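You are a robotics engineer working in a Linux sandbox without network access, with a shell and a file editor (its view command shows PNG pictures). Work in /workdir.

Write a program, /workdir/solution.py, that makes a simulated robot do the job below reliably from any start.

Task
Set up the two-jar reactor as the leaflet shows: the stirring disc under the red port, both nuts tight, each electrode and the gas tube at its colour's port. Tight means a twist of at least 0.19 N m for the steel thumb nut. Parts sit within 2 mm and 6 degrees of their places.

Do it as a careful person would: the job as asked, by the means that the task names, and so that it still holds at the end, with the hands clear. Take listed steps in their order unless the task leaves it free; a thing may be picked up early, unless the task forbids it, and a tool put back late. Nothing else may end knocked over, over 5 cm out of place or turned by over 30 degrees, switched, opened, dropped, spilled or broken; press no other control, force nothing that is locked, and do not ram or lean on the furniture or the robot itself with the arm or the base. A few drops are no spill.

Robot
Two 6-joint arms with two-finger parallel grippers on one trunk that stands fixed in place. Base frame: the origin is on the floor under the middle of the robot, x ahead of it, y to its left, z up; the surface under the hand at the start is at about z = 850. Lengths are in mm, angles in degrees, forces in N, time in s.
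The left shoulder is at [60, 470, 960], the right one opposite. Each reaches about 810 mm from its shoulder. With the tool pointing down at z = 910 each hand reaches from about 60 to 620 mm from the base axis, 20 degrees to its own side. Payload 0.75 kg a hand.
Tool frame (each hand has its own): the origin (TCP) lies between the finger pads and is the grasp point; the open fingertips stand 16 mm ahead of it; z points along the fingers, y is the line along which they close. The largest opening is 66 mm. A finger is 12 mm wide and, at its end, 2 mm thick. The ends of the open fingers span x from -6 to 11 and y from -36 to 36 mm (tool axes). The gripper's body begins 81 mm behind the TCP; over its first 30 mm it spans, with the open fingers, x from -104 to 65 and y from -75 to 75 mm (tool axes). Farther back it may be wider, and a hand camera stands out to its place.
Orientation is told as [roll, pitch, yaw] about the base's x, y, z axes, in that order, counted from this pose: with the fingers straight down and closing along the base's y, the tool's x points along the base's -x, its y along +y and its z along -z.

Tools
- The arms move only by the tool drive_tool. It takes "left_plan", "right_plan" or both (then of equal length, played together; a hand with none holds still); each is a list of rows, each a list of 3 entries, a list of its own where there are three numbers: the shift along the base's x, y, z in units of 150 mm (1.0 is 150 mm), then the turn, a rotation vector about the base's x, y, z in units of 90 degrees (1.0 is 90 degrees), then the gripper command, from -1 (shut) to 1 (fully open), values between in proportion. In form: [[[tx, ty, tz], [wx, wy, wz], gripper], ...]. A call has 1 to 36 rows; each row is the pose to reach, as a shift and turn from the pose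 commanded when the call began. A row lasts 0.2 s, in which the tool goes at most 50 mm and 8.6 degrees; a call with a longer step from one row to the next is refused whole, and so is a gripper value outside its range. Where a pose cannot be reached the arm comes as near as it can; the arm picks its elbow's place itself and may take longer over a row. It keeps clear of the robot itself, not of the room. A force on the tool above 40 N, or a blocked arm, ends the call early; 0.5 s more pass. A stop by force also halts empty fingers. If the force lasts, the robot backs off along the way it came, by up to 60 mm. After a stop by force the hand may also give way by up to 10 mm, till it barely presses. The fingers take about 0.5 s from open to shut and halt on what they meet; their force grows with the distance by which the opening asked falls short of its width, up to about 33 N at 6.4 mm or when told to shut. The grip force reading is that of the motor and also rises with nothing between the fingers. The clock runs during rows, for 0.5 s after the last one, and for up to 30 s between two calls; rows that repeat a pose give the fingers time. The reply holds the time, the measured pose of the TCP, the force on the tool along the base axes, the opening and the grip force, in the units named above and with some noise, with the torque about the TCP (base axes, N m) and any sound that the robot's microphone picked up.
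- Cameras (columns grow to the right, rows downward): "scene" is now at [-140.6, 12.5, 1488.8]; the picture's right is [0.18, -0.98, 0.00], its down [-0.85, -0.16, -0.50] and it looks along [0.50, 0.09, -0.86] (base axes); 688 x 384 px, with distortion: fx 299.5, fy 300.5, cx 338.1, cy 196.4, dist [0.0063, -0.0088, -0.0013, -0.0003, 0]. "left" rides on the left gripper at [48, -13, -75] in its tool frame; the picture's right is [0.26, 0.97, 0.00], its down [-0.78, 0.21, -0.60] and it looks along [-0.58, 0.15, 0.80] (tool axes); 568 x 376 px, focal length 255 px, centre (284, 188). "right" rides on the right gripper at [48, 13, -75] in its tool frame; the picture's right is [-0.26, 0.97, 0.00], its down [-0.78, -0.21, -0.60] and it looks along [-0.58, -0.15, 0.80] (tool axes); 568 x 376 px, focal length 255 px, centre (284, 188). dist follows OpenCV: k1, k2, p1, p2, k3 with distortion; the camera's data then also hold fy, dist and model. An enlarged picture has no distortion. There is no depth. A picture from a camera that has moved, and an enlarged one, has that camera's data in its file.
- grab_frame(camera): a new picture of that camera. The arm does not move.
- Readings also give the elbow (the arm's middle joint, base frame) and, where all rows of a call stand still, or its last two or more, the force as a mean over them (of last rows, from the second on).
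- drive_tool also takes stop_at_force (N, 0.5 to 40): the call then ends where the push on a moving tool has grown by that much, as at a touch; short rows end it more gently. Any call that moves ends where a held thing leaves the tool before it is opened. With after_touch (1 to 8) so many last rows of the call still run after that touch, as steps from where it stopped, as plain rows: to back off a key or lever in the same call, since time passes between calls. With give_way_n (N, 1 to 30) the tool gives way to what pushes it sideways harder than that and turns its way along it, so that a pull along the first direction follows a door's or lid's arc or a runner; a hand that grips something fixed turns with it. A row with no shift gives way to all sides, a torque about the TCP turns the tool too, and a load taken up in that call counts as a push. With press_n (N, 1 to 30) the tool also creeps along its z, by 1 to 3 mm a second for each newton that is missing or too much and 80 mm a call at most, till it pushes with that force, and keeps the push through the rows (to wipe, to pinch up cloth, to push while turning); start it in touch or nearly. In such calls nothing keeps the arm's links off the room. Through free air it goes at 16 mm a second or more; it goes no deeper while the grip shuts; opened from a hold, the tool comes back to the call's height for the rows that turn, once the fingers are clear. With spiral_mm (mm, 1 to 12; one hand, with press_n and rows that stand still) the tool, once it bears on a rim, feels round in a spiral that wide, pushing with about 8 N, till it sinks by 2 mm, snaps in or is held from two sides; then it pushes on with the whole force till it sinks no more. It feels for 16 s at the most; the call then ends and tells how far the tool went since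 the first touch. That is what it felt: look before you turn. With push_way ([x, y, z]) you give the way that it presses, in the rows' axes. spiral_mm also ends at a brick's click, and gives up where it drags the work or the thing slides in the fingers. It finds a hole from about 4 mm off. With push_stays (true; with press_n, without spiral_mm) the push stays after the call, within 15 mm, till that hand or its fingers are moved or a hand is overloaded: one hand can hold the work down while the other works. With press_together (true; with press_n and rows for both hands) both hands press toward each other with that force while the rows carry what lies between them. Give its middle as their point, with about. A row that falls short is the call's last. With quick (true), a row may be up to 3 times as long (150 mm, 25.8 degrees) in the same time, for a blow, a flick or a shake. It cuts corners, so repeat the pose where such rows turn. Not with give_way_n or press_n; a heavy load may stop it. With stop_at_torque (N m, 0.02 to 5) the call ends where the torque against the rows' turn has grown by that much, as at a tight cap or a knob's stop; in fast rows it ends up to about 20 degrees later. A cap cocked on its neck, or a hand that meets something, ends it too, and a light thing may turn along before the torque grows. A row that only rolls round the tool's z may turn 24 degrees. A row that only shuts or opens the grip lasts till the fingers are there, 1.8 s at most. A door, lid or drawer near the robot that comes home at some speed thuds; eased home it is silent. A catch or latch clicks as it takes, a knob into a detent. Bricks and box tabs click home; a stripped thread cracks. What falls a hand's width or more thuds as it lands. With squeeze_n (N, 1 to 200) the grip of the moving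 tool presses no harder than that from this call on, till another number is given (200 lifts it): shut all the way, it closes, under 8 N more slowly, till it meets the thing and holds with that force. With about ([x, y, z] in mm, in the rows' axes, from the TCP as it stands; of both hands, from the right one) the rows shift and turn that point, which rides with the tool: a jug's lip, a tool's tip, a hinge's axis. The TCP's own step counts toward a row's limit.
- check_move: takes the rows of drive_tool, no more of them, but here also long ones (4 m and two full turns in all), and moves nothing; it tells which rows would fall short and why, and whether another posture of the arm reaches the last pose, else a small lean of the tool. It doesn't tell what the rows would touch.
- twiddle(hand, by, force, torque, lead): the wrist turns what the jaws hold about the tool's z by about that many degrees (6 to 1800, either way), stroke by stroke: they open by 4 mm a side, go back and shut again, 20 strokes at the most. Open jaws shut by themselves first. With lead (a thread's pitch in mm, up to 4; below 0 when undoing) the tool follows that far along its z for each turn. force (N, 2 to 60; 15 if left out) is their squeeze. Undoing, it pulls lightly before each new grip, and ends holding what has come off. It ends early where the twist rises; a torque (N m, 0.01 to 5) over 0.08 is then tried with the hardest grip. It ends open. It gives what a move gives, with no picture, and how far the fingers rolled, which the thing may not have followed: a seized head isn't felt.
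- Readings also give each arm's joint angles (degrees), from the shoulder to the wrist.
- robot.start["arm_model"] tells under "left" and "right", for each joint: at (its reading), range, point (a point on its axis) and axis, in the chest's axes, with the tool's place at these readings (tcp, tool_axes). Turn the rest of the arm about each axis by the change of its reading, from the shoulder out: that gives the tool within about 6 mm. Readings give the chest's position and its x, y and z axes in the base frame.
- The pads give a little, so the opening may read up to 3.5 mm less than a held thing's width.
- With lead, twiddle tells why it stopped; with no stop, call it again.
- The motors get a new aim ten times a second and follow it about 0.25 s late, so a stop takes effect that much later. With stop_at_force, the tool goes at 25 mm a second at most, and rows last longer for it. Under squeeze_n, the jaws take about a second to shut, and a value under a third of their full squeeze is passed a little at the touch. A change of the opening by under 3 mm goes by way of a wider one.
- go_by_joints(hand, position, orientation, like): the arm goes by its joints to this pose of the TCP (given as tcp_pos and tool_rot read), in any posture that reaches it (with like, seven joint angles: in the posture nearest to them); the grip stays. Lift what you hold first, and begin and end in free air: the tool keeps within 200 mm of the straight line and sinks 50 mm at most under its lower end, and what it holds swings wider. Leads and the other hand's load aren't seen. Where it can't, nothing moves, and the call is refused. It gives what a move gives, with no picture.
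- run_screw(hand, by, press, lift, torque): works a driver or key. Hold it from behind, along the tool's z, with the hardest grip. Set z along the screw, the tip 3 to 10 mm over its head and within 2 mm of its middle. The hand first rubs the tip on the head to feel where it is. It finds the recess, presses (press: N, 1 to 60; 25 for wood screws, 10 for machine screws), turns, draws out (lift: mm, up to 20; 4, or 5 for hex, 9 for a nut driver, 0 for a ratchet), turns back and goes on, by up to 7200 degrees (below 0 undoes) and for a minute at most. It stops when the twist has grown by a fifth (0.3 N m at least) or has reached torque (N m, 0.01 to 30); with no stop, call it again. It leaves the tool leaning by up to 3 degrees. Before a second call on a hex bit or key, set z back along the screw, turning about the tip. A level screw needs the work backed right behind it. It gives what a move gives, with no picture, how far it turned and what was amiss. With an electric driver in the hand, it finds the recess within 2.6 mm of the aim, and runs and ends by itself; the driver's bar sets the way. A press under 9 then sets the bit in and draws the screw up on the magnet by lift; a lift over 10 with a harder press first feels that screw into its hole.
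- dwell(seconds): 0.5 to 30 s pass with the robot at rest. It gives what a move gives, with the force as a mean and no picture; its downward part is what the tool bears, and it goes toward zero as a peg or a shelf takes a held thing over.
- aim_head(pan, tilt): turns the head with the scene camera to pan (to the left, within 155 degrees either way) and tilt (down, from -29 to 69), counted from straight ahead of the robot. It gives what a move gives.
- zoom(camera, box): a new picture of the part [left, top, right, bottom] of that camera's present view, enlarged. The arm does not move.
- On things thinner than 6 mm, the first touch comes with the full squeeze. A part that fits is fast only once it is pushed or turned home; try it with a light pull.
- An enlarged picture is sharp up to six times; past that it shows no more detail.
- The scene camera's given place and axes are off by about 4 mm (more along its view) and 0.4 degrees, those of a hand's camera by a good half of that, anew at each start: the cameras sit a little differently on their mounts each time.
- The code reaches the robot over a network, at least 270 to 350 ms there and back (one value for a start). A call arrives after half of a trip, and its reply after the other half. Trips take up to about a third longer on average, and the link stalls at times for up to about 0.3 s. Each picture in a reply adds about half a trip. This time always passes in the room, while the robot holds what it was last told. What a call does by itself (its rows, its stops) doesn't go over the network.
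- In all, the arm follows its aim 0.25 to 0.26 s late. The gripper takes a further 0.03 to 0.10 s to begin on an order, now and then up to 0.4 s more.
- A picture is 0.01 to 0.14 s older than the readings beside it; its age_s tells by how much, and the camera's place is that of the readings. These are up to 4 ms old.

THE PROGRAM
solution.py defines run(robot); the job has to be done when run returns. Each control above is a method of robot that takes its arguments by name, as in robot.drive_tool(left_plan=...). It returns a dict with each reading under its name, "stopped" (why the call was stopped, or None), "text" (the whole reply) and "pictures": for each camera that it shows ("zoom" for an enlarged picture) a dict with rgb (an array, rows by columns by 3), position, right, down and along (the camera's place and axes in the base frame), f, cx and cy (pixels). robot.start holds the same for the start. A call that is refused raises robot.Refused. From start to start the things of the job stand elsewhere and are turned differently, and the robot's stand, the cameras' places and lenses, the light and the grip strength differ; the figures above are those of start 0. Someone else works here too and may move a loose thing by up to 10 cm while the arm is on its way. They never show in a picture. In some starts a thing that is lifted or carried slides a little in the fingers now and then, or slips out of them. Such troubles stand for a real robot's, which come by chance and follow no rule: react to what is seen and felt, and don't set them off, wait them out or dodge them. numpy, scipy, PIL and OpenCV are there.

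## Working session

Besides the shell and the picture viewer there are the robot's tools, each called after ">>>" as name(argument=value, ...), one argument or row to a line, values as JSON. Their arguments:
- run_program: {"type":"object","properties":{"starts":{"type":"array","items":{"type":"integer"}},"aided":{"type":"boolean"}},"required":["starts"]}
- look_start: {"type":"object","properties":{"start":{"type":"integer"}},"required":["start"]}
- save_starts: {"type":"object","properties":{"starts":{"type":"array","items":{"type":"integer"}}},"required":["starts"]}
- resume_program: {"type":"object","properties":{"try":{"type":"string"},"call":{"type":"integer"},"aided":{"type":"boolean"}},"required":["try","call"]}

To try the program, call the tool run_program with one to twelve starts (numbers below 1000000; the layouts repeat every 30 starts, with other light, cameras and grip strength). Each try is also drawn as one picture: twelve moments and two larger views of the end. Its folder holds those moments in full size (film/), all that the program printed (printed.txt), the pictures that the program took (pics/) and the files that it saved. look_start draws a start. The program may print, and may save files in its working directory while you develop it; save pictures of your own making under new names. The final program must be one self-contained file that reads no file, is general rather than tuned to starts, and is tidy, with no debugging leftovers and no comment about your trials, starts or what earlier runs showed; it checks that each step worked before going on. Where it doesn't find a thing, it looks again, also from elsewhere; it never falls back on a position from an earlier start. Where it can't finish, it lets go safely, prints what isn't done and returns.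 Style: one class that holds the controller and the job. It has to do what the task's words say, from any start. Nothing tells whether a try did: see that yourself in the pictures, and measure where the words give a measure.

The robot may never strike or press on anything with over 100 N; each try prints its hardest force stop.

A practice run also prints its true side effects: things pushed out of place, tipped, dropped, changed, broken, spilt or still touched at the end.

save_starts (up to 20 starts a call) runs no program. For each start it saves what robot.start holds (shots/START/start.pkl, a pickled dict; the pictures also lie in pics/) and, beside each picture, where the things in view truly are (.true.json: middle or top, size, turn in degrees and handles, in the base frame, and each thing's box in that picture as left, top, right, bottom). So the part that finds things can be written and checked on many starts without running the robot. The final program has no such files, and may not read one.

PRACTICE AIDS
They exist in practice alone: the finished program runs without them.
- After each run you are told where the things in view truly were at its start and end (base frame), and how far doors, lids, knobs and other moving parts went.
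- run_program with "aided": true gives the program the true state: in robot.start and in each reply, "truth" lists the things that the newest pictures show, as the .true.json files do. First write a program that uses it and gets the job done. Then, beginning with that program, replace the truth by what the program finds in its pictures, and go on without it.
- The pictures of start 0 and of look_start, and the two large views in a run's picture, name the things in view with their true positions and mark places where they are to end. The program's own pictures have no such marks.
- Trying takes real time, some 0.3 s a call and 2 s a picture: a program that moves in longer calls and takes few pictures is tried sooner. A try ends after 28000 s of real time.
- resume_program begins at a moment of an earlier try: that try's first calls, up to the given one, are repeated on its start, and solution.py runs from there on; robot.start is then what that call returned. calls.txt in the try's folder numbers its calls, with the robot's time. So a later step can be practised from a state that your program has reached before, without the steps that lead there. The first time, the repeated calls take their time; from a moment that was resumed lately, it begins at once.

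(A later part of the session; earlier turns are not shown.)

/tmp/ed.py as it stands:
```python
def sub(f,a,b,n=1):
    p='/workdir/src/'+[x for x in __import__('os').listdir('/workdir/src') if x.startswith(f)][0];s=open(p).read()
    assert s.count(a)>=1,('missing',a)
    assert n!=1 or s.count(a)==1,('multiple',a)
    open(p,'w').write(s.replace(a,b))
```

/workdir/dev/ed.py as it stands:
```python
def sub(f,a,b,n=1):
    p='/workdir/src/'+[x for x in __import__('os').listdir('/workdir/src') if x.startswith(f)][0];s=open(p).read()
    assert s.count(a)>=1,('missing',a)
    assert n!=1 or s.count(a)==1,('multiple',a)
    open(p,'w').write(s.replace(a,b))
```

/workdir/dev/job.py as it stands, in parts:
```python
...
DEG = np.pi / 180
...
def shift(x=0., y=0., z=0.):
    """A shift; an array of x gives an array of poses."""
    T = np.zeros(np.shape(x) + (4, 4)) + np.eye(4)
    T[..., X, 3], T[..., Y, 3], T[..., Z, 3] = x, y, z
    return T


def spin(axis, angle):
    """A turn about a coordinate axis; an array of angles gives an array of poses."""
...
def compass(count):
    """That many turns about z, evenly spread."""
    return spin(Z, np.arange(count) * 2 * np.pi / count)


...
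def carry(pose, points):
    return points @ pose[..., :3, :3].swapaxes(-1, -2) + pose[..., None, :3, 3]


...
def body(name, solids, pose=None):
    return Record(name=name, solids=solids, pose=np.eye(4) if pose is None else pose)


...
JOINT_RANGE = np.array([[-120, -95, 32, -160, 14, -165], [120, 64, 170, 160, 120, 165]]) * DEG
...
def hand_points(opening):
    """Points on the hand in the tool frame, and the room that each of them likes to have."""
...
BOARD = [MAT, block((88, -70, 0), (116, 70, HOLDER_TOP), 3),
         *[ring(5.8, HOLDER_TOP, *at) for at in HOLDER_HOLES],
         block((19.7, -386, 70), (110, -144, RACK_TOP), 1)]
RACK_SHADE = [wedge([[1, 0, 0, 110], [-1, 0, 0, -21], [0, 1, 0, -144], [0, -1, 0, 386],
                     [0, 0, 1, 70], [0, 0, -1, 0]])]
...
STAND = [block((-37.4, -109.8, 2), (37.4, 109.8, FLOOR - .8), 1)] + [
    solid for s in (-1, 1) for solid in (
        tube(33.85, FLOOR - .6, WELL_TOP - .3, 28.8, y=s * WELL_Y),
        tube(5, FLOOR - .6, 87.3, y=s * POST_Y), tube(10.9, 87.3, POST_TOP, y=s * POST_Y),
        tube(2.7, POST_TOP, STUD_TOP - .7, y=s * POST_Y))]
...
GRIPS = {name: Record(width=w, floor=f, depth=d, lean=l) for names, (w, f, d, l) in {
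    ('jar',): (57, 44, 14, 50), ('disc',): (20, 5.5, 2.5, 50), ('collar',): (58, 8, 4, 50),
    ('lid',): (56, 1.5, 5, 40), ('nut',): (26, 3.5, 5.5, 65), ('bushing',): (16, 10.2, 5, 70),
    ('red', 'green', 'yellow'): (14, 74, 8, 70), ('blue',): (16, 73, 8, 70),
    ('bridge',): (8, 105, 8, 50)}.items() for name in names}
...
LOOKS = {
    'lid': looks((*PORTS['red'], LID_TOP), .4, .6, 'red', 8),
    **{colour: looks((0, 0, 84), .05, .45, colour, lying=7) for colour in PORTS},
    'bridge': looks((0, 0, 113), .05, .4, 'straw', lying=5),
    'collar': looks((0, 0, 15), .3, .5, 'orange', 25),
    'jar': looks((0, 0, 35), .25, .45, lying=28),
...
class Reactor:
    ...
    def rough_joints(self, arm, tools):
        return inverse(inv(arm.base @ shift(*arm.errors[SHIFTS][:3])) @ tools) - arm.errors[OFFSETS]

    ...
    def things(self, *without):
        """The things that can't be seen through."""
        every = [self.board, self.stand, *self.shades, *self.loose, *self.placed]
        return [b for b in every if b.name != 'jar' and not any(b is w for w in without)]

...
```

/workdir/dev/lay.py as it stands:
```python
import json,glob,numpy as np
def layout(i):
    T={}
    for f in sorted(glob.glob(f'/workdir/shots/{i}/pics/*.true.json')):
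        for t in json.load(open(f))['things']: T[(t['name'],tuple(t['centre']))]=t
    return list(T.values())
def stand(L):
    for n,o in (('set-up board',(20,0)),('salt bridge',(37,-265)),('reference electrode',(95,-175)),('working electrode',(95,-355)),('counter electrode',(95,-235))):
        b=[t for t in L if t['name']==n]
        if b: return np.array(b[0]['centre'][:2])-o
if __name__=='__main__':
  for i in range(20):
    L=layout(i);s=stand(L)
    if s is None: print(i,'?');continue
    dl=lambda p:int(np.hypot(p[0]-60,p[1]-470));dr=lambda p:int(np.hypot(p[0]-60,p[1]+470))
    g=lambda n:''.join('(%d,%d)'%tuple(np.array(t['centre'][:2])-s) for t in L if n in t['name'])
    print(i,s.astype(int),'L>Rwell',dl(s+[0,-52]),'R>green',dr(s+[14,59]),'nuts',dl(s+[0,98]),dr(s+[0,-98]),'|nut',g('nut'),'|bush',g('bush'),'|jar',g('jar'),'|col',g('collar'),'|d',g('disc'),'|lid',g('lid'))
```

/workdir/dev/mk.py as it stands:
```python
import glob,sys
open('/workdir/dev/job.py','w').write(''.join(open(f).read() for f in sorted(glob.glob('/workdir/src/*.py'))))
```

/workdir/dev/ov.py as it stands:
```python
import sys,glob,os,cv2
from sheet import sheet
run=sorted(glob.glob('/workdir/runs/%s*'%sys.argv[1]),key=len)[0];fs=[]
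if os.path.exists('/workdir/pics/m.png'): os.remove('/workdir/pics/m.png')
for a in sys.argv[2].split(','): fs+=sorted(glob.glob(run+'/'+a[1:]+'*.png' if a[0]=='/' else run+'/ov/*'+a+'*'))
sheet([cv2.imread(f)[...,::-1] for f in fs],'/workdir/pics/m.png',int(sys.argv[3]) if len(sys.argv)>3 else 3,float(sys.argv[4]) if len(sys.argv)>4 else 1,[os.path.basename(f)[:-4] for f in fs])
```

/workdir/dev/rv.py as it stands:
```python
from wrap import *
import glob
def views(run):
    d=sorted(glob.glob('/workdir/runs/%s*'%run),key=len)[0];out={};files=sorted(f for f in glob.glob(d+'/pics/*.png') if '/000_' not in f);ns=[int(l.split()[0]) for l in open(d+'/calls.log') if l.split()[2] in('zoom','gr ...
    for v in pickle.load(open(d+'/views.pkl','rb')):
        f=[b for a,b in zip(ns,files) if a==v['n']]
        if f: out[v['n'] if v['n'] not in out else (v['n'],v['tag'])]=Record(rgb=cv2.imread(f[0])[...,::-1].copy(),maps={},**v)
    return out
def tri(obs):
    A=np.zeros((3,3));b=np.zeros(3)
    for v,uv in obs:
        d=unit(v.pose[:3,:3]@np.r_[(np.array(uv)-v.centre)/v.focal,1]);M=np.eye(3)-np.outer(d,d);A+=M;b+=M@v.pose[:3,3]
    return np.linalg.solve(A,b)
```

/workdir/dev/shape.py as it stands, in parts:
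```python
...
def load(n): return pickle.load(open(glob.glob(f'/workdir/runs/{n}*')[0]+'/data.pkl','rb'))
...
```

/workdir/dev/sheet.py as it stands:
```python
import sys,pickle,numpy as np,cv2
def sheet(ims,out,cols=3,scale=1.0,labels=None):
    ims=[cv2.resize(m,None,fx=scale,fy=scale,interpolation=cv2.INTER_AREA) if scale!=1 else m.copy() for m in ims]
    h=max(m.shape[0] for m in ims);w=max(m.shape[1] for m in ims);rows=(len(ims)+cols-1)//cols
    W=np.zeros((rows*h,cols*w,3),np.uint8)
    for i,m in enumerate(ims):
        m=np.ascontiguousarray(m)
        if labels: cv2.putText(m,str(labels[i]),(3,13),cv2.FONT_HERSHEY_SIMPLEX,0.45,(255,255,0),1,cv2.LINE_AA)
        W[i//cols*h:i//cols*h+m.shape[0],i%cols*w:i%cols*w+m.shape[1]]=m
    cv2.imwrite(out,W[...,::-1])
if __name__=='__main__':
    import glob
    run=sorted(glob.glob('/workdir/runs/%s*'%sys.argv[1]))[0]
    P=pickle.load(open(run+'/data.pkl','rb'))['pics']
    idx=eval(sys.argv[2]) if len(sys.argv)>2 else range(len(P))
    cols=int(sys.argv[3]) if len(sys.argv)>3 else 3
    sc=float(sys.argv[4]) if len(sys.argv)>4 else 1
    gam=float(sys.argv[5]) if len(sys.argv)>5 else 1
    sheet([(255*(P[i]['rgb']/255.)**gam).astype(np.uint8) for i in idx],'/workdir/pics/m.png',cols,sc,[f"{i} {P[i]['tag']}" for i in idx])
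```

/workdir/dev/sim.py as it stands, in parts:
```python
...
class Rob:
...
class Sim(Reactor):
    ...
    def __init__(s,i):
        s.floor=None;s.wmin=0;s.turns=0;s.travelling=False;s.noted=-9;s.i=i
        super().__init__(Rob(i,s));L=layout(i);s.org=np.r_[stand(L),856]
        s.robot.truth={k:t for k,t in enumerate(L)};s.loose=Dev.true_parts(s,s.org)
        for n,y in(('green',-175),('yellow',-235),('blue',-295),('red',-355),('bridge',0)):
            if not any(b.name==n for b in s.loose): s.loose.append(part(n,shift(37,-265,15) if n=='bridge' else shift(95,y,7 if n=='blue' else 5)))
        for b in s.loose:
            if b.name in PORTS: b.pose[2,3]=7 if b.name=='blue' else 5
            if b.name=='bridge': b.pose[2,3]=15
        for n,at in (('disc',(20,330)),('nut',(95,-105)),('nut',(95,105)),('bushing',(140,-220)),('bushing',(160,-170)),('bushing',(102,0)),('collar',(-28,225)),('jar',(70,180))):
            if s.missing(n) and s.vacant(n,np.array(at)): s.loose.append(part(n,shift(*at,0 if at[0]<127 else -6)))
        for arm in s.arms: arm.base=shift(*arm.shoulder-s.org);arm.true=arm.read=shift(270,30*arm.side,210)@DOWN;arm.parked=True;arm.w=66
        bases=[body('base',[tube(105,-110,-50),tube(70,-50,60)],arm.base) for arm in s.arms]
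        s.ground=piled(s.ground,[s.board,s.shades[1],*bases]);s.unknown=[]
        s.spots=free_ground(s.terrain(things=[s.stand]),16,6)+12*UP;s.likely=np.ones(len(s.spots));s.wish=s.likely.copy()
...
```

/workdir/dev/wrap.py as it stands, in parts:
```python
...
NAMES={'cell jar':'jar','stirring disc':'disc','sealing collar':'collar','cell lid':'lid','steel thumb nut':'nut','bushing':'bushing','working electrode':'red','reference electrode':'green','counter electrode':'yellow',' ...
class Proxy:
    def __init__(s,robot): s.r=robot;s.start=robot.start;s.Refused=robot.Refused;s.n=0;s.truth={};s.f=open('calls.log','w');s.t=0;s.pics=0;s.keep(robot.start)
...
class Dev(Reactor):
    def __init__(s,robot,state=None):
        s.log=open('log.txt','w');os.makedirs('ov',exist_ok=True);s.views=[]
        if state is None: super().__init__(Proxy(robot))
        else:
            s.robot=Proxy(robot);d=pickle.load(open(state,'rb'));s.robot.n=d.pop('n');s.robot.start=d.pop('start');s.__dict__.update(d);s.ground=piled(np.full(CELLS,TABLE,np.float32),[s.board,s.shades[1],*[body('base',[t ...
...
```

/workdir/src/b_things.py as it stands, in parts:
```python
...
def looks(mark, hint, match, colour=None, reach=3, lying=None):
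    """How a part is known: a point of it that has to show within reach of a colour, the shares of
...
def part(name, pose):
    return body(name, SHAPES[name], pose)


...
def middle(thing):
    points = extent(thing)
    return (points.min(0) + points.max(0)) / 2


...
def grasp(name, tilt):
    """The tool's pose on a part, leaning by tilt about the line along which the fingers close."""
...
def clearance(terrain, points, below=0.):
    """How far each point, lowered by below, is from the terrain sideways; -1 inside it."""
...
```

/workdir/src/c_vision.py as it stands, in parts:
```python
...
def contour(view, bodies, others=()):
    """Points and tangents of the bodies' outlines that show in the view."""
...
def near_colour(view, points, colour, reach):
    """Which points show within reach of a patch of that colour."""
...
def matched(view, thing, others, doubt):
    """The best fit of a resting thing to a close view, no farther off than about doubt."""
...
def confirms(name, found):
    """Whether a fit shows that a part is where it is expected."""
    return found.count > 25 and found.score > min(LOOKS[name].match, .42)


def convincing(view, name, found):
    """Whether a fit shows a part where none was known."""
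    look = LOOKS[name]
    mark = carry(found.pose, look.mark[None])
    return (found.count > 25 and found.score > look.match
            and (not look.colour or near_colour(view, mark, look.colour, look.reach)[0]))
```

```bash
cd /workdir; for s in 9 11; do grep -E "see_(nut|disc)" runs/025_start$s/log.txt | cut -c1-140; done; grep -h "rub spiral" runs/025_start*/log.txt | cut -c1-250
```

```text
12 20s see_nut sc 0.88 n 93 [-2.1 2.6 0.0 -0.0 0.0 0.0] True [63.9 70.6 0.0 -0.0 0.0 0.0] 0.72
19 34s see_nut sc 0.60 n 53 [3.0 -1.8 -0.0 -0.0 0.0 -0.0] True [21.0 346.2 -0.0 -0.0 0.0 -0.0] 0.46
29 56s see_disc sc 0.32 n 64 [0.2 1.2 -0.0 -0.0 -0.0 0.0] False [102.2 -110.8 -0.0 -0.0 -0.0 0.0] 0.62
34 64s see_disc sc 0.38 n 64 [-2.1 4.8 -0.0 0.0 0.0 0.0] False [93.9 -99.2 -0.0 0.0 0.0 0.0] 0.57
39 74s see_disc sc 0.41 n 63 [1.6 0.8 0.0 -0.0 -0.0 0.0] False [95.6 -99.2 0.0 -0.0 -0.0 0.0] 0.47
45 120s see_disc sc 0.49 n 45 [0.2 2.1 -0.0 -0.0 0.0 0.0] True [106.2 -103.9 -0.0 -0.0 0.0 0.0] 0.67
9 20s see_nut sc 0.84 n 94 [-0.2 1.0 0.0 -0.0 -0.0 0.0] True [73.8 125.0 0.0 -0.0 -0.0 0.0] 0.71
20 40s see_nut sc 0.59 n 93 [-2.2 3.3 0.1 -0.0 0.0 -0.0] True [39.8 369.3 0.1 -0.0 0.0 -0.0] 0.58
27 54s see_disc sc 0.21 n 64 [-4.3 6.5 -0.2 -0.0 -0.0 0.0] False [93.7 -105.5 -0.2 -0.0 -0.0 0.0] 0.53
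36 68s see_disc sc 0.31 n 64 [0.0 4.1 0.0 0.0 0.0 0.0] False [98.0 -97.9 0.0 0.0 0.0 0.0] 0.58
54 134s see_disc sc 0.50 n 41 [-0.4 0.7 -0.0 0.0 0.0 0.0] True [103.6 -103.3 -0.0 0.0 0.0 0.0] 0.57
199 373s rub spiral [0.3 -0.2 0.1 0.2 0.1 -0.2] [-0.1 -0.7 4.9] stopped in row 2 (left hand): it sank and bears again, or is held from two sides; the commanded pose is now the measured one
171 312s rub spiral [0.8 1.4 1.4 -1.1 -1.7 0.5] [-1.9 0.7 -1.1] stopped in row 2 (left hand): it sank and bears again, or is held from two sides; the commanded pose is now the measured one
101 234s rub spiral [-1.8 3.3 1.3 -0.3 -0.2 1.0] [0.8 -1.6 1.7] stopped in row 2 (left hand): it sank and bears again, or is held from two sides; the commanded pose is now the measured one
232 440s rub spiral [1.5 -1.6 -0.1 -2.3 -1.5 -0.3] [0.1 -0.5 1.7] stopped in row 2 (left hand): it sank and bears again, or is held from two sides; the commanded pose is now the measured one
99 227s rub spiral [1.1 -0.5 0.4 -1.8 -1.4 0.9] [-0.3 -0.2 0.7] stopped in row 2 (left hand): it sank and bears again, or is held from two sides; the commanded pose is now the measured one
188 369s rub spiral [1.3 -0.8 0.8 -1.6 -3.0 0.2] [-1.5 0.7 2.8] stopped in row 2 (left hand): it sank and bears again, or is held from two sides; the commanded pose is now the measured one
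242 421s rub spiral [2.0 0.9 0.0 0.7 -2.0 -2.3] [-0.1 0.1 1.8] stopped in row 2 (left hand): it sank and bears again, or is held from two sides; the commanded pose is now the measured one
161 325s rub spiral [0.6 -0.1 2.0 -0.7 -0.6 1.0] [-0.7 2.9 -1.9] stopped in row 2 (left hand): it sank and bears again, or is held from two sides; the commanded pose is now the measured one
91 208s rub spiral [1.9 -2.1 0.4 -1.5 -0.1 0.2] [-2.7 2.7 4.4] stopped in row 2 (left hand): it sank and bears again, or is held from two sides; the commanded pose is now the measured one
179 391s rub spiral [-4.8 15.5 6.0 0.6 0.9 -0.5] [-3.6 4.6 8.0] None
180 408s rub spiral [-8.3 21.6 3.8 0.0 0.5 -3.4] [-5.2 6.7 1.1] None
155 312s rub spiral [1.9 -2.3 2.7 -3.3 -4.6 1.5] [-1.5 3.2 4.4] stopped in row 2 (left hand): it sank and bears again, or is held from two sides; the commanded pose is now the measured one
141 267s rub spiral [0.6 -1.1 -0.5 -1.3 -0.7 1.4] [2.6 -2.8 4.9] stopped in row 2 (left hand): it sank and bears again, or is held from two sides; the commanded pose is now the measured one
253 437s rub spiral [0.1 0.5 -0.3 0.2 -0.1 0.6] [0.4 -0.6 -0.7] stopped in row 2 (left hand): it sank and bears again, or is held from two sides; the commanded pose is now the measured one
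119 239s rub spiral [1.5 -0.8 1.2 -0.7 -3.7 3.6] [0.1 1.0 3.0] stopped in row 2 (left hand): it sank and bears again, or is held from two sides; the commanded pose is now the measured one
```

```bash
cd /workdir; sed -n '/^108 /,/^182 /p' runs/025_start3/log.txt | cut -c1-130 | head -50; grep -h "truth" runs/025_start*/log.txt | cut -c1-100; python3 dev/ov.py 025_start9 019_see,045_see,012_see 3 0.6
```

```text
108 233s rub turn [-1.4 1.9 3.6 -1.3 -1.0 -14.6] [6.1 -6.5 -1.0] None
108 233s result turn@8:2 10.11 [0.0 -0.3]
110 235s held sc 0.21 n 185 [-0.4 0.8 -0.9 2.2 1.5 -0.0] sc 0.27 n 184 [-2.0 4.0 -2.6 -2.2 -0.8 -0.0]
113 242s down [1.6 -0.2 19.4 0.1 -0.3 0.4] 1.43 [0.1 0.5 -0.4]
114 243s down [1.8 -0.8 19.1 -0.0 -0.4 -0.1] 3.29 [1.4 -1.7 0.5]
115 244s down [0.1 1.4 12.1 0.5 0.0 -0.1] 0 [2.0 -2.5 0.4]
116 245s down [0.1 -0.2 11.8 0.1 -0.2 -0.2] 1.88 [1.4 -2.3 3.4]
117 246s down [0.0 -0.9 11.6 0.0 -0.3 -0.2] 3.96 [-0.6 -0.5 5.6]
118 247s down [-0.2 -1.0 11.6 -0.2 -0.3 0.0] 6.08 [1.2 -2.4 7.9]
119 251s rub circ [0.5 -0.0 12.0 -0.3 -0.3 0.5] [0.8 -0.1 -0.8] None
120 252s after [-0.2 -1.3 11.7 -0.6 -0.4 0.2] [2.6 -2.2 4.6]
121 255s rub circ [-1.5 -0.1 11.3 -0.6 -0.1 -0.1] [0.5 -2.4 0.9] None
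122 256s after [-1.5 -0.1 11.3 -0.6 -0.1 -0.1] [0.9 -2.8 0.5]
123 260s rub circ [-1.1 -0.2 11.5 -0.5 -0.0 -0.3] [1.6 -4.4 3.6] None
124 261s after [-1.0 -0.3 11.5 -0.5 -0.2 -0.1] [-0.3 -0.9 0.3]
124 261s result circ@11:X 12.39 [-0.4 -0.2]
127 268s held sc 0.15 n 184 [0.1 -0.1 0.2 -0.2 -0.1 -0.0] sc 0.43 n 168 [-1.1 1.6 2.9 -17.3 -9.9 -0.2]
128 268s look l sc 0.58 n 705 [-0.1 0.1 -0.1 -0.0 -0.0 0.0]
129 268s host sc 0.70 n 580 [-1.9 0.6 0.1 -0.1 -0.0 0.8]
132 284s down [-10.3 4.1 21.7 -2.2 -1.3 -1.0] 0 [-4.1 4.4 -2.7]
133 286s down [-8.6 -1.1 16.8 -2.0 -1.0 -0.6] 0 [-4.3 2.7 1.7]
134 287s down [-8.0 -1.5 16.9 -2.2 -1.0 -0.5] 2.25 [-2.2 0.0 3.0]
135 289s down [-2.3 2.2 9.6 -1.9 -0.9 -0.5] 0 [-1.3 -2.4 5.8]
136 290s down [-2.0 2.1 9.6 -1.9 -0.9 -0.6] 2.20 [-7.3 4.4 -0.1]
137 291s down [-5.2 6.3 0.5 -0.4 0.2 -0.4] 0 [-9.7 8.6 6.9]
137 291s result d 7.45 [0.1 0.3]
139 292s held sc 0.45 n 169 [1.0 -1.0 -0.4 -0.1 -0.4 -0.1] sc 0.46 n 168 [0.9 -0.8 1.7 -0.4 -0.4 -0.1]
143 302s down [2.5 17.2 25.7 -0.8 -1.5 1.0] 19.96 [-5.4 6.4 5.8]
144 306s rub twist [-8.7 17.1 12.9 -0.8 -1.0 1.3] [-3.8 4.7 5.9] None
145 308s after [2.7 1.8 31.3 -3.0 -3.1 0.1] [-1.4 4.5 20.5]
146 311s rub twist [-2.6 6.5 0.9 0.1 -0.7 -0.1] [0.7 0.3 0.3] None
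146 311s result twist@25:2 -3.10 [-0.1 -0.2]
148 313s held sc 0.52 n 167 [1.4 -2.5 0.6 -1.6 -1.4 -0.1] sc 0.49 n 167 [1.3 -2.5 0.7 -1.7 -1.3 -0.1]
152 322s down [-3.7 11.6 21.8 -1.1 -0.6 0.4] 11.61 [-6.6 6.4 17.3]
153 326s rub both [0.6 2.0 25.7 -3.3 -2.5 1.5] [-3.7 2.9 20.6] None
154 327s after [-2.5 6.6 11.7 -1.3 -1.2 0.1] [-6.5 6.5 12.2]
155 330s rub both [-2.2 7.6 10.9 -1.1 -1.3 1.1] [-6.6 7.4 17.8] None
156 331s after [-2.0 7.0 10.9 -1.1 -1.3 -0.4] [-8.5 9.9 22.0]
157 335s rub both [1.2 0.9 15.8 -2.5 -2.5 -0.9] [-4.1 5.3 20.4] None
158 336s after [-0.6 3.4 11.1 -1.8 -2.0 -1.2] [-3.8 4.9 19.0]
158 336s result both@21:X -12.16 [0.0 0.6]
160 338s held sc 0.46 n 167 [-0.1 0.4 0.6 0.2 0.0 -0.0] sc 0.46 n 167 [-0.1 0.4 3.4 0.2 -0.0 -0.0]
164 346s down [-11.9 19.4 8.5 -0.3 -0.3 -0.2] 1.70 [4.8 -3.2 5.6]
165 348s down [-6.4 10.5 15.2 -1.2 -1.0 -0.3] 10.67 [-3.2 6.8 5.9]
166 350s rub press [2.1 3.9 18.1 -2.9 -2.3 -2.6] [-0.3 3.8 13.6] None
167 351s rub press [0.8 6.7 5.5 -1.3 -1.5 0.4] [0.8 4.7 11.3] None
167 351s result press@15:2 14.72 [0.1 0.2]
170 355s held sc 0.42 n 165 [-1.0 0.7 0.8 0.8 0.5 0.0] sc 0.49 n 166 [-0.9 0.9 3.7 -0.0 0.8 0.1]
171 355s look l sc 0.10 n 429 [-0.1 0.2 -0.1 0.0 -0.0 0.0]
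172 355s host sc 0.19 n 258 [-5.3 -0.3 -0.0 0.0 0.0 -0.2]
266 477s truth []
250 429s truth []
252 468s truth []
258 482s truth [('jar stand', '[0.0 -1.0 57.0]', 0)]
244 423s truth []
254 470s truth []
207 457s truth []
260 460s truth []
255 439s truth []
242 419s truth []
```

View /workdir/pics/m.png

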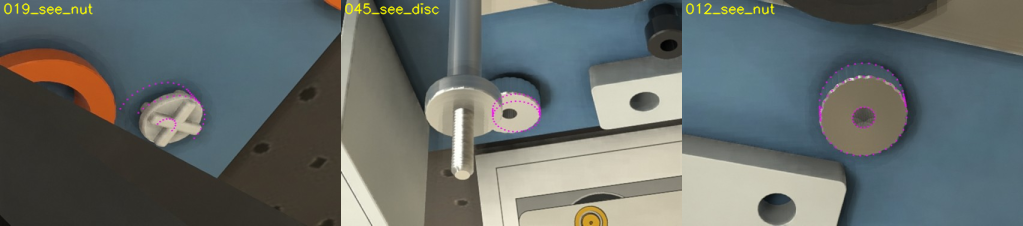

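```bash
cd /workdir; python3 - <<'E'
import glob,re,collections,numpy as np
H=collections.defaultdict(list);S=collections.defaultdict(list)
for f in sorted(glob.glob('runs/02[34]_start*/log.txt')):
    name=None;first=False
    for l in open(f):
        w=l.split()
        if w[2]=='plan': name=w[3];first=True
        if w[2]=='held':
            m=re.findall(r'sc ([\d.]+) n (\d+) \[([^\]]*)\]',l);a,b=float(m[0][0]),float(m[1][0]);k=int(b>1.15*a)
            if first: H[name].append('%.2f%s'%(max(a,b) if k else a,'*'+m[k][2].replace(' ',',') if k else ''))
            first=False
for n in H: print(n,' '.join(H[n]))
E
ls runs | awk -F_ '{print $1}' | uniq -c | tr '\n' ' '; grep -l "red\|green" runs/0*/log.txt 2>/dev/null | head -3; ls dev/truth_*; ls runs/023*/ck* runs/024*/ck* | awk -F/ '{print $2}' | uniq | tr '\n' ' '
```

```text
nut 0.62 0.62 0.65 0.77 0.53 0.68 0.57 0.53 0.65 0.60 0.80 0.71 0.72 0.62 0.66
jar 0.71 0.80 0.69 0.78 0.77 0.68 0.69 0.60 0.80 0.67 0.77 0.67 0.88 0.70 0.81
disc 0.63 0.55 0.47*-1.3,0.0,0.2,0.1,-3.3,-0.1 0.58*-0.3,-1.0,0.0,5.0,-1.5,-0.2 0.62*0.1,0.3,0.3,-5.4,1.6,0.2 0.52
collar 0.71 0.73 0.58 0.68 0.59 0.78 0.57 0.71 0.66 0.74
lid 0.93 0.86 0.97 0.90 0.96
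bushing 0.60 0.67 0.78 0.62*1.4,0.2,1.3,0.2,-2.5,-0.0 0.69*-0.1,0.5,2.2,-1.4,-1.5,0.1 0.78 0.77
      1 002       1 003       1 004       1 005       3 006       1 007       3 008       1 009       2 010       3 011       2 012       2 013       1 014       1 015       1 016      10 017       7 018       3 019       5 020       6 021       1 022       8 023       6 024      10 025 runs/010_start0/log.txt
runs/010_start1/log.txt
runs/018_start0/log.txt
dev/truth_11.pkl
dev/truth_12.pkl
dev/truth_14.pkl
dev/truth_15.pkl
dev/truth_17.pkl
dev/truth_18.pkl
dev/truth_3.pkl
dev/truth_7.pkl
dev/truth_8.pkl
dev/truth_9.pkl
023_start1 023_start10 023_start13 023_start16 023_start19 023_start2 023_start4 023_start6 024_start0 024_start10 024_start19 024_start2 024_start5 024_start6 
```

```bash
cd /workdir/dev; python3 - <<'E'
from ed import sub
sub('b',"HOVER = 14.\n","LOOK_ALIKES = {'nut': 'disc', 'disc': 'nut'}\nHOVER = 14.\n")
sub('c','''def convincing(view, name, found):
    """Whether a fit shows a part where none was known."""
    look = LOOKS[name]
    mark = carry(found.pose, look.mark[None])
    return (found.count > 25 and found.score > look.match
            and (not look.colour or near_colour(view, mark, look.colour, look.reach)[0]))
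''','''def convincing(view, name, found, others):
    """Whether a fit shows a part where none was known."""
    look = LOOKS[name]
    mark = carry(found.pose, look.mark[None])
    if found.count <= 25 or found.score <= look.match:
        return False
    if look.colour and not near_colour(view, mark, look.colour, look.reach)[0]:
        return False
    if name not in LOOK_ALIKES:
        return True
    whole = contour(Record(**{**vars(view), 'covers': []}), [part(name, found.pose)])[0]
    rival = matched(view, part(LOOK_ALIKES[name], found.pose), others, 3)
    return found.count > .75 * len(whole) and found.score > rival.score + .05
''')
sub('d',"""        found = matched(view, thing, self.things(thing), doubt)
        known = any(b is thing for b in self.loose)
        found.good = confirms(thing.name, found) if known else convincing(view, thing.name, found)
""","""        others = self.things(thing)
        found = matched(view, thing, others, doubt)
        if any(b is thing for b in self.loose):
            found.good = confirms(thing.name, found)
        else:
            found.good = convincing(view, thing.name, found, others)
""")
E
python3 mk.py; cat t_see.py; cat > t_rival.py <<'E'
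from rv import *
for run in sorted(glob.glob('/workdir/runs/02[35]_*')):
    run=os.path.basename(run)
    if not os.path.exists('/workdir/runs/%s/views.pkl'%run): continue
    cks=sorted(glob.glob('/workdir/runs/%s/ck*.pkl'%run),key=lambda f:int(f.split('ck')[-1][:-4]))
    d=pickle.load(open(cks[0],'rb'));T=[(NAMES[t['name']],np.array(t['centre'])-d['org']) for t in d['truths'] if t['name'] in NAMES]
    out=[]
    for k,v in views(run).items():
        if v.tag in('see_nut','see_disc'):
            name,pose=v.bodies[0];true=min(T,key=lambda t:norm(t[1][:2]-pose[:2,3]));true=true[0] if norm(true[1][:2]-pose[:2,3])<14 else 'none'
            others=[body('b',BOARD),body('s',STAND),body('r',RACK_SHADE)]
            f=matched(v,part(name,pose),others,1.5)
            if f.score<.42: continue
            r=matched(v,part(LOOK_ALIKES[name],f.pose),others,3);whole=contour(Record(**{**vars(v),'covers':[]}),[part(name,f.pose)])[0]
            out.append('%s%s %.2f/%.2f v%.1f'%(name[0],'' if true==name else '!!'+true,f.score,r.score,f.count/len(whole)));v.maps={}
    print(run,' | '.join(out))
E
python3 t_rival.py
```

```text
"""labels every see_ picture by the truth"""
from rv import *
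import sys,re
def labelled(pats):
  for pat in pats:
    for d in sorted(glob.glob('/workdir/runs/%s*'%pat)):
        name=os.path.basename(d);cks=sorted(glob.glob(d+'/ck*.pkl'),key=lambda f:int(re.findall(r'ck(\d+)',f)[0]))
        if not cks: continue
        st=pickle.load(open(cks[0],'rb'));org=st['org']
        T=[(NAMES[t['name']],np.array(t['centre'])-org,t['tilt']) for t in st['truths'] if t['name'] in NAMES]
        lines={int(l.split()[0]):l for l in open(d+'/log.txt') if ' see_' in l}
        last=int(re.findall(r'ck(\d+)',cks[0])[0])
        for k,v in views(name+'/' if 0 else name).items():
            if v.tag.startswith('see_') and v.n<=last:
                n,pose=v.bodies[0];c=middle(part(n,pose));e=min([norm(c[:2]-t[1][:2]) for t in T if t[0]==n] or [99])
                l=lines[v.n].split();yield Record(run=name,v=v,name=n,pose=pose,err=e,score=float(l[4]),count=int(l[6]),good='True' in l,share=float(l[-1]) if l[-1][-1]!=']' else 0)
if __name__=='__main__':
    R=list(labelled(sys.argv[1:]))
    for n in LOOKS:
        t=sorted((r.score,r.share) for r in R if r.name==n and r.err<4.5);f=sorted(((r.score,r.share,r.run[4:],r.v.n,int(r.err)) for r in R if r.name==n and r.err>=4.5),reverse=True)
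        print(n,'TRUE',' '.join('%.2f/%.2f'%x for x in t[:12]));print('   FALSE(%d)'%len(f),' '.join('%.2f/%.2f@%s:%d(%d)'%x for x in f[:8]))
023_start1 n 0.91/0.42 v1.0 | d 0.78/0.47 v1.0 | n 0.91/0.32 v1.0
023_start10 n 0.83/0.55 v0.6 | n 0.85/0.40 v1.0 | d 0.77/0.36 v1.0
023_start13 n 0.87/0.40 v1.0 | n!!bushing 0.50/0.68 v1.0 | d 0.71/0.57 v0.6
023_start16 n 0.85/0.37 v1.0 | d 0.82/0.44 v1.0 | n 0.91/0.50 v1.0
023_start19 n 0.87/0.28 v1.0 | d 0.57/0.32 v1.0 | n 0.82/0.41 v1.0
023_start2 n 0.92/0.32 v1.0 | d 0.68/0.35 v1.0 | n 0.90/0.42 v1.0
023_start4 n 0.89/0.41 v1.0 | d 0.74/0.40 v1.0 | n 0.94/0.41 v1.0
023_start6 n 0.89/0.41 v1.0 | n!!bushing 0.56/0.63 v1.0 | d 0.82/0.49 v1.0
025_start11 n 0.85/0.40 v1.0 | n!!disc 0.55/0.87 v1.0 | d!!nut 0.51/0.94 v0.7
025_start12 n 0.91/0.45 v1.0 | d 0.75/0.48 v1.0 | n 0.95/0.38 v0.7
025_start14 n 0.92/0.46 v1.0 | d 0.84/0.45 v1.0 | n 0.89/0.43 v1.0
025_start15 d 0.74/0.32 v1.0 | n 0.90/0.45 v1.0 | n 0.90/0.49 v1.0
025_start17 n 0.94/0.42 v1.0 | n!!disc 0.48/0.83 v1.0 | d 0.85/0.48 v1.0 | n 0.86/0.38 v1.0
025_start18 n 0.91/0.39 v1.0 | n!!bushing 0.43/0.71 v1.0 | d 0.81/0.40 v1.0 | n 0.92/0.55 v1.0
025_start3 n 0.95/0.46 v1.0 | d 0.83/0.36 v1.0 | n 0.92/0.43 v1.0
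025_start7 n 0.82/0.41 v1.0 | n 0.78/0.59 v0.7 | d 0.86/0.48 v1.0
025_start8 n 0.90/0.44 v1.0 | n 0.83/0.43 v1.0 | d 0.97/0.58 v1.0
025_start9 n 0.94/0.40 v1.0 | n!!disc 0.61/0.84 v0.6 | d!!nut 0.49/0.55 v0.7
```

```bash
cd /workdir/dev; python3 - <<'E'
from ed import sub
sub('c','''    if name not in LOOK_ALIKES:
        return True
    whole = contour(Record(**{**vars(view), 'covers': []}), [part(name, found.pose)])[0]
    rival = matched(view, part(LOOK_ALIKES[name], found.pose), others, 3)
    return found.count > .75 * len(whole) and found.score > rival.score + .05
''','''    return (name not in LOOK_ALIKES
            or matched(view, part(LOOK_ALIKES[name], found.pose), others, 3).score < found.score)
''')
sub('b',"'nut': looks((0, 0, 13), .45, .58)","'nut': looks((0, 0, 13), .45, .65)")
sub('b',"'disc': looks((0, 0, 7), .45, .47, 'white')","'disc': looks((0, 0, 7), .45, .52, 'white')")
E
python3 mk.py; cat > mkdb.py <<'E'
from wrap import *
import glob
try: DB=pickle.load(open('/workdir/dev/db.pkl','rb'))
except: DB={}
for d in sorted(glob.glob('/workdir/runs/02[3-9]_*')+glob.glob('/workdir/runs/0[3-9]*')):
    cks=sorted(glob.glob(d+'/ck*.pkl'),key=lambda f:int(f.split('ck')[-1][:-4]));i=int(d.split('start')[1])%30
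    if not cks or i in DB: continue
    s=pickle.load(open(cks[0],'rb'))
    if 'truths' not in s: continue
    T=[(NAMES[t['name']],np.array(t['centre'])-s['org']) for t in s['truths'] if t['name'] in NAMES];L=[]
    for b in s['loose']:
        t=min(T,key=lambda t:norm(t[1][:2]-middle(b)[:2]));n=t[0] if b.name in LOOK_ALIKES else b.name
        L.append((n,b.pose if n==b.name else shift(*t[1][:2])))
    DB[i]=(s['org'],L)
    print(i,s['org'][:2].astype(int),len(L),*['%s(%d,%d)'%(n[:3],*p[:2,3]) for n,p in L if n in('nut','bushing')],*['lid(%d,%d,%d)'%(*p[:2,3],np.arctan2(p[1,0],p[0,0])/DEG) for n,p in L if n=='lid'])
pickle.dump(DB,open('/workdir/dev/db.pkl','wb'))
E
python3 mkdb.py; python3 - <<'E'
s=open('/workdir/dev/sim.py').read()
a=s.index("        super().__init__(Rob(i,s));L=layout(i)");b=s.index("        for arm in s.arms: arm.base=shift(*arm.shoulder-s.org)")
s=s[:a]+"        super().__init__(Rob(i%20,s));s.org,L=pickle.load(open('/workdir/dev/db.pkl','rb'))[i];s.loose=[part(*x) for x in L]\n"+s[b:]
open('/workdir/dev/sim.py','w').write(s)
E
(timeout 560 python3 sim.py 1 13 16 > /tmp/s1.log 2>&1 &) ; timeout 560 python3 sim.py 15 10 3 > /tmp/s2.log 2>&1; sleep 5; cat /tmp/s1.log /tmp/s2.log | cut -c1-400
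```

```text
1 [435  60] 16 nut(94,106) bus(-57,132) bus(100,1) nut(91,-113) bus(-85,-65) lid(-41,-265,0)
10 [435  60] 16 nut(93,-103) nut(93,106) bus(94,288) bus(152,-177) bus(136,-299) lid(-33,-322,-169)
13 [435  10] 16 nut(71,8) bus(-65,-59) bus(-83,212) bus(113,163) bus(-94,197) lid(-61,-254,2)
16 [385 110] 16 nut(94,105) bus(101,1) bus(-83,138) bus(124,-137) nut(67,-108) lid(-34,-338,0)
19 [285  60] 16 nut(84,147) bus(101,51) bus(-81,251) bus(-79,53) nut(173,-165) lid(-41,-265,0)
2 [385  10] 16 nut(94,106) bus(-74,96) nut(72,-98) bus(136,-233) bus(50,-28) lid(-15,-302,-179)
4 [385  10] 16 nut(94,105) bus(10,-159) bus(100,277) nut(94,-105) bus(101,-50) lid(-32,-327,-172)
6 [285  10] 16 nut(94,106) bus(67,45) bus(67,-62) bus(143,-235) bus(197,-423) lid(-41,-265,0)
0 [285  10] 16 nut(82,98) bus(43,217) bus(-70,49) nut(101,-127) bus(150,-198) lid(-42,-265,0)
5 [385  10] 16 nut(71,-102) nut(92,117) bus(61,-4) bus(3,-162) bus(167,-172) lid(-65,-262,0)
11 [285  10] 16 nut(73,125) bus(50,299) bus(165,-159) nut(95,-105) bus(-82,-43) lid(-41,-265,0)
12 [335 110] 16 nut(94,106) bus(-62,-21) nut(101,-87) bus(-76,-127) bus(165,-154) lid(-40,-265,0)
14 [285  10] 16 nut(71,73) bus(-81,86) nut(94,-105) bus(-59,-51) bus(-59,-18) lid(-42,-265,0)
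15 [435 -40] 16 bus(61,250) nut(72,118) nut(95,-104) bus(170,-157) bus(144,-196) lid(-7,-245,0)
17 [285 160] 16 nut(106,92) nut(94,-104) bus(8,-153) bus(70,-51) bus(-71,-94) lid(-41,-265,0)
18 [335  60] 16 nut(75,90) bus(66,10) nut(107,-107) bus(-71,-73) bus(145,-251) lid(-41,-264,0)
3 [385 -40] 16 nut(85,87) bus(-84,263) bus(-78,177) nut(94,-105) bus(148,-213) lid(-28,-298,164)
7 [285 110] 16 nut(95,105) nut(80,-103) bus(67,-14) bus(-80,201) bus(-63,0) lid(-41,-263,0)
8 [285  60] 16 nut(94,106) nut(73,-8) bus(60,48) bus(165,-233) bus(125,-257) lid(-41,-264,0)
9 [335  60] 16 nut(63,70) bus(63,-35) bus(-74,270) bus(164,318) nut(95,-105) lid(-41,-265,0)
== 1 [435.0  60.0]
   ! 26 jar touch at [-66.3 -90.5 26.2 179.4 23.5 134.9]
   ! 167 collar touch at [43.3 68.1 97.4 178.5 -0.5 -105.4]
Mishap: there is no way to take the nut.
Mishap: there is no way to take the nut.
Mishap: there is no way to take the nut.
Mishap: there is no way to take the nut.
Mishap: there is no way to take the nut.
Stopped while placing the nut: 5 attempts have failed.
Not done: nut, bushing, bushing, bushing, green, red, yellow, blue, bridge
pull3 pull2 bushing:l25/5 jar:l20/1 jar:l0/0 disc:l0/0 collar:l20/2 collar:l0/0 lid:r-40/16 nut:l-10/1 | calls 314 pics 74 t 550 cpu 140
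== 13 [435.0  10.0]
   ! 16 jar touch at [-69.6 -13.2 19.5 178.4 24.5 179.4]
Mishap: a nut is not found.
Mishap: a nut is not found.
Mishap: a nut is not found.
Mishap: a nut is not found.
Mishap: a nut is not found.
Stopped while placing the nut: 5 attempts have failed.
Not done: nut, nut, bushing, bushing, bushing, green, red, yellow, blue, bridge
nut:l25/5 jar:l30/4 jar:l10/0 disc:l10/0 collar:l30/4 collar:l10/0 lid:r-25/8 | calls 338 pics 174 t 794 cpu 209
== 16 [385.0 110.0]
   ! 127 collar touch at [-30.5 -31.8 108.3 178.7 -4.0 -105.1]
   ! 340 bushing range [-55.0  46.0  28.0   0.0 102.0  -0.0]
   ! 426 bushing range [-55.0  46.0  28.0  -0.0 101.0 -27.0]
Mishap: there is no way to take the bushing.
Mishap: there is no way to take the bushing.
Mishap: there is no way to take the bushing.
Mishap: there is no way to take the bushing.
Mishap: there is no way to take the bushing.
Stopped while placing the bushing: 5 attempts have failed.
Not done: bushing, green, red, yellow, blue, bridge
pull2 pull3 nut:l-30/5 jar:l0/0 jar:l0/0 disc:l0/0 collar:l-5/0 collar:l0/0 lid:r-40/12 nut:l-5/0 nut:l15/1 bushing:l0/0 bushing:l5/0 | calls 483 pics 102 t 826 cpu 127
== 15 [435.0 -40.0]
   ! 150 disc touch at [-4.7 76.3 101.2 -179.6 19.6 107.3]
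   ! 250 nut range [-48.0  46.0  29.0  -0.0 102.0   0.0]
   ! 336 nut range [-48.0  46.0  29.0   0.0 102.0 -28.0]
   ! 345 nut touch at [-7.9 -93.8 126.4 -179.8 48.4 119.7]
Mishap: there is no way to take the bushing.
Mishap: there is no way to take the bushing.
Mishap: there is no way to take the bushing.
Mishap: there is no way to take the bushing.
Mishap: there is no way to take the bushing.
Stopped while placing the bushing: 5 attempts have failed.
Not done: bushing, green, red, yellow, blue, bridge
pull4 pull3 pull4 pull2 nut:r20/43 jar:l40/7 jar:l25/2 disc:l20/1 collar:l40/7 collar:l20/1 lid:r-20/2 nut:l25/3 nut:l50/23 bushing:l25/2 bushing:r30/43 | calls 503 pics 110 t 896 cpu 222
== 10 [435.0  60.0]
   ! 26 jar touch at [-72.2 -114.6 16.5 178.1 44.0 163.5]
   ! 152 collar touch at [43.1 67.8 98.3 178.6 -0.6 -105.5]
   ! 332 bushing range [49.0 47.0 29.0 -0.0 98.0 -0.0]
   ! 454 bushing range [ 49.0  46.0  30.0   0.0  97.0 -27.0]
Mishap: there is no way to take the bushing.
Mishap: there is no way to take the bushing.
Mishap: there is no way to take the bushing.
Mishap: there is no way to take the bushing.
Mishap: there is no way to take the bushing.
Stopped while placing the bushing: 5 attempts have failed.
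Not done: bushing, bushing, green, red, yellow, blue, bridge
pull4 pull2 nut:l45/18 jar:l20/1 jar:l0/0 disc:l0/0 collar:l20/2 collar:l0/0 lid:r-40/16 nut:l15/1 nut:r20/1 bushing:l5/0 | calls 485 pics 94 t 847 cpu 218
== 3 [385.0 -40.0]
   ! 139 disc touch at [-3.9 73.3 100.7 -179.5 15.5 105.5]
   ! 328 nut touch at [82.7 105.4 48.8 -179.1 35.0 89.9]
The reactor is set up.
pull3 pull4 pull3 nut:r-10/1 jar:l35/5 jar:l15/1 disc:l15/1 collar:l35/5 collar:l15/1 lid:r10/0 nut:l25/2 nut:l40/17 bushing:l15/1 bushing:l10/0 bushing:r-15/2 green:r30/4 red:r30/4 yellow:r10/0 blue:r-10/0 bridge:r25/3 | calls 712 pics 154 t 1215 cpu 67
```

```bash
cd /workdir/dev; python3 - <<'E'
import pickle,numpy as np
from wrap import *
DB=pickle.load(open('db.pkl','rb'));o,L=DB[13]
print([(n,p[:2,3].round()) for n,p in L if n in('nut','bushing')])
import glob
d=pickle.load(open(sorted(glob.glob('/workdir/runs/023_start13/ck*'))[0],'rb'));print([(t['name'],np.array(t['centre'])-d['org']) for t in d['truths'] if 'nut' in t['name'] or 'bush' in t['name']])
st=pickle.load(open('/workdir/shots/0/start.pkl','rb'));print(st['arm_model']['right']['range'])
E
cat > t_hard.py <<'E'
from sim import *
def best(i,name,at,sides,show=3):
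    s=Sim(i);thing=min([b for b in s.loose if b.name==name],key=lambda b:norm(b.pose[:2,3]-at));g=GRIPS[name]
    terrain=s.terrain(without=thing);opening=g.width+8;P,wish=hand_points(opening);out=[]
    for arm in s.arms:
      for side in sides:
        for tilt in range(-70,71,5):
            c=shift(z=g.floor+g.depth);tools=thing.pose@compass(72)@c@spin(X,side*DEG)@inv(c)@grasp(name,tilt*DEG)
            q=s.rough_joints(arm,tools);sp=(np.minimum(q-JOINT_RANGE[0],JOINT_RANGE[1]-q)/DEG).min(1);ok=sp>0
            if not ok.any(): continue
            R=clearance(terrain,carry(tools[ok],P));R2=clearance(terrain,carry(tools[ok],P),.6*(wish-4))
            for k,r,r2 in zip(np.flatnonzero(ok),R,R2): out.append((min((r2/wish).min(),1),r[wish>8].min(),sp[k],arm.name[0],side,tilt,k*5,P[(r2/wish).argmin()].round()))
    out.sort(key=lambda o:(-o[0]-.01*o[1]-.01*min(o[2],8)))
    print(i,name,thing.pose[:3,3].round(),'sides',sides)
    for o in out[:show]: print('    share %.2f room %.1f spare %.1f %s side %d tilt %d yaw %d'%o[:-1],o[-1])
for c in ((1,'nut',(91,-113)),(16,'bushing',(124,-137)),(15,'bushing',(170,-157)),(15,'bushing',(144,-196)),(10,'bushing',(152,-177)),(10,'bushing',(136,-299)),(15,'nut',(95,-104))):
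    best(*c,[0],2);best(*c,[-20,-10,10,20],2)
E
python3 t_hard.py
```

```text
[('nut', array([71.0,  8.0])), ('bushing', array([-66.0, -59.0])), ('bushing', array([-83.0, 212.0])), ('bushing', array([113.0, 164.0])), ('bushing', array([-95.0, 198.0]))]
[('bushing', array([112.0, 164.0,   9.0])), ('bushing', array([-83.0, 212.0,   9.0])), ('bushing', array([-65.0, -60.0,   9.0])), ('steel thumb nut', array([72.0,  7.0,  6.0])), ('steel thumb nut', array([  76.0, -124.0,    6.0]))]
[[-175.0, 175.0], [-104.0, 70.0], [0.0, 0.0], [2.0, 178.0], [-175.0, 175.0], [-105.0, 126.0], [-175.0, 175.0]]
1 nut [  91.0 -113.0    0.0] sides [0]
    share 0.46 room 12.0 spare 1.2 l side 0 tilt 40 yaw 280 [-18.0 -75.0 -81.0]
    share 0.25 room 12.0 spare 3.0 l side 0 tilt 45 yaw 275 [ 65.0  23.0 -70.0]
1 nut [  91.0 -113.0    0.0] sides [-20, -10, 10, 20]
    share 0.69 room 9.0 spare 7.7 l side -10 tilt -40 yaw 95 [ 18.0  75.0 -81.0]
    share 0.35 room 9.0 spare 2.4 l side 10 tilt -40 yaw 110 [-104.0   21.0  -96.0]
16 bushing [ 124.0 -137.0    0.0] sides [0]
    share -0.12 room -1.0 spare 14.8 r side 0 tilt 20 yaw 35 [ 22.0 -17.0 -34.0]
    share -0.12 room -1.0 spare 15.1 r side 0 tilt 20 yaw 40 [ 22.0 -17.0 -34.0]
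16 bushing [ 124.0 -137.0    0.0] sides [-20, -10, 10, 20]
    share 0.66 room 12.0 spare 11.0 l side 20 tilt 25 yaw 250 [ -3.0 -13.0  10.0]
    share 0.66 room 9.0 spare 8.3 l side 20 tilt 20 yaw 250 [ -3.0 -13.0  10.0]
15 bushing [ 171.0 -158.0   -6.0] sides [0]
    share 0.46 room 6.0 spare 3.3 r side 0 tilt 25 yaw 95 [-18.0  75.0 -81.0]
    share 0.35 room 4.5 spare 11.2 r side 0 tilt 30 yaw 90 [  18.0   75.0 -105.0]
15 bushing [ 171.0 -158.0   -6.0] sides [-20, -10, 10, 20]
    share 0.69 room 15.0 spare 7.8 r side -10 tilt -30 yaw 260 [ -18.0  -75.0 -105.0]
    share 0.69 room 12.0 spare 10.5 r side 20 tilt 40 yaw 70 [  18.0   75.0 -105.0]
15 bushing [ 144.0 -197.0   -6.0] sides [0]
    share 0.35 room 4.5 spare 2.9 r side 0 tilt 5 yaw 170 [-50.0 -10.0 -86.0]
    share 0.23 room 6.0 spare 2.3 r side 0 tilt 5 yaw 175 [-50.0 -21.0 -86.0]
15 bushing [ 144.0 -197.0   -6.0] sides [-20, -10, 10, 20]
    share 0.69 room 12.0 spare 1.3 r side -20 tilt 20 yaw 165 [-61.0  21.0 -86.0]
    share 0.69 room 6.0 spare 0.5 r side 20 tilt 35 yaw 90 [ 22.0  37.0 -34.0]
10 bushing [ 153.0 -177.0   -6.0] sides [0]
    share -0.08 room -1.0 spare 8.7 r side 0 tilt -65 yaw 270 [ -18.0  -75.0 -105.0]
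    share -0.08 room -1.0 spare 9.8 r side 0 tilt -60 yaw 270 [ -18.0  -75.0 -105.0]
10 bushing [ 153.0 -177.0   -6.0] sides [-20, -10, 10, 20]
    share 0.12 room 1.5 spare 2.7 r side -20 tilt 0 yaw 170 [-18.0  75.0 -93.0]
    share -0.08 room -1.0 spare 12.4 r side -20 tilt -10 yaw 180 [-33.0  27.0 -93.0]
10 bushing [ 136.0 -299.0   -6.0] sides [0]
    share 0.00 room 0.0 spare 1.5 r side 0 tilt -40 yaw 300 [ 22.0 -37.0 -34.0]
    share -0.08 room -1.0 spare 8.6 r side 0 tilt 5 yaw 180 [-104.0  -21.0 -106.0]
10 bushing [ 136.0 -299.0   -6.0] sides [-20, -10, 10, 20]
    share 0.61 room 6.0 spare 3.8 r side -10 tilt 10 yaw 180 [-23.0 -18.0 -46.0]
    share 0.46 room 4.5 spare 3.7 r side -20 tilt 25 yaw 160 [-23.0  38.0 -46.0]
15 nut [  95.0 -105.0    0.0] sides [0]
    share 0.46 room 6.0 spare 12.5 r side 0 tilt -20 yaw 130 [ -18.0   63.0 -105.0]
    share 0.46 room 6.0 spare 12.5 r side 0 tilt 20 yaw 310 [  18.0  -75.0 -105.0]
15 nut [  95.0 -105.0    0.0] sides [-20, -10, 10, 20]
    share 0.92 room 9.0 spare 7.7 r side 10 tilt -25 yaw 145 [ -18.0   63.0 -105.0]
    share 0.92 room 12.0 spare 2.0 r side -10 tilt -10 yaw 70 [ 18.0  75.0 -81.0]
```

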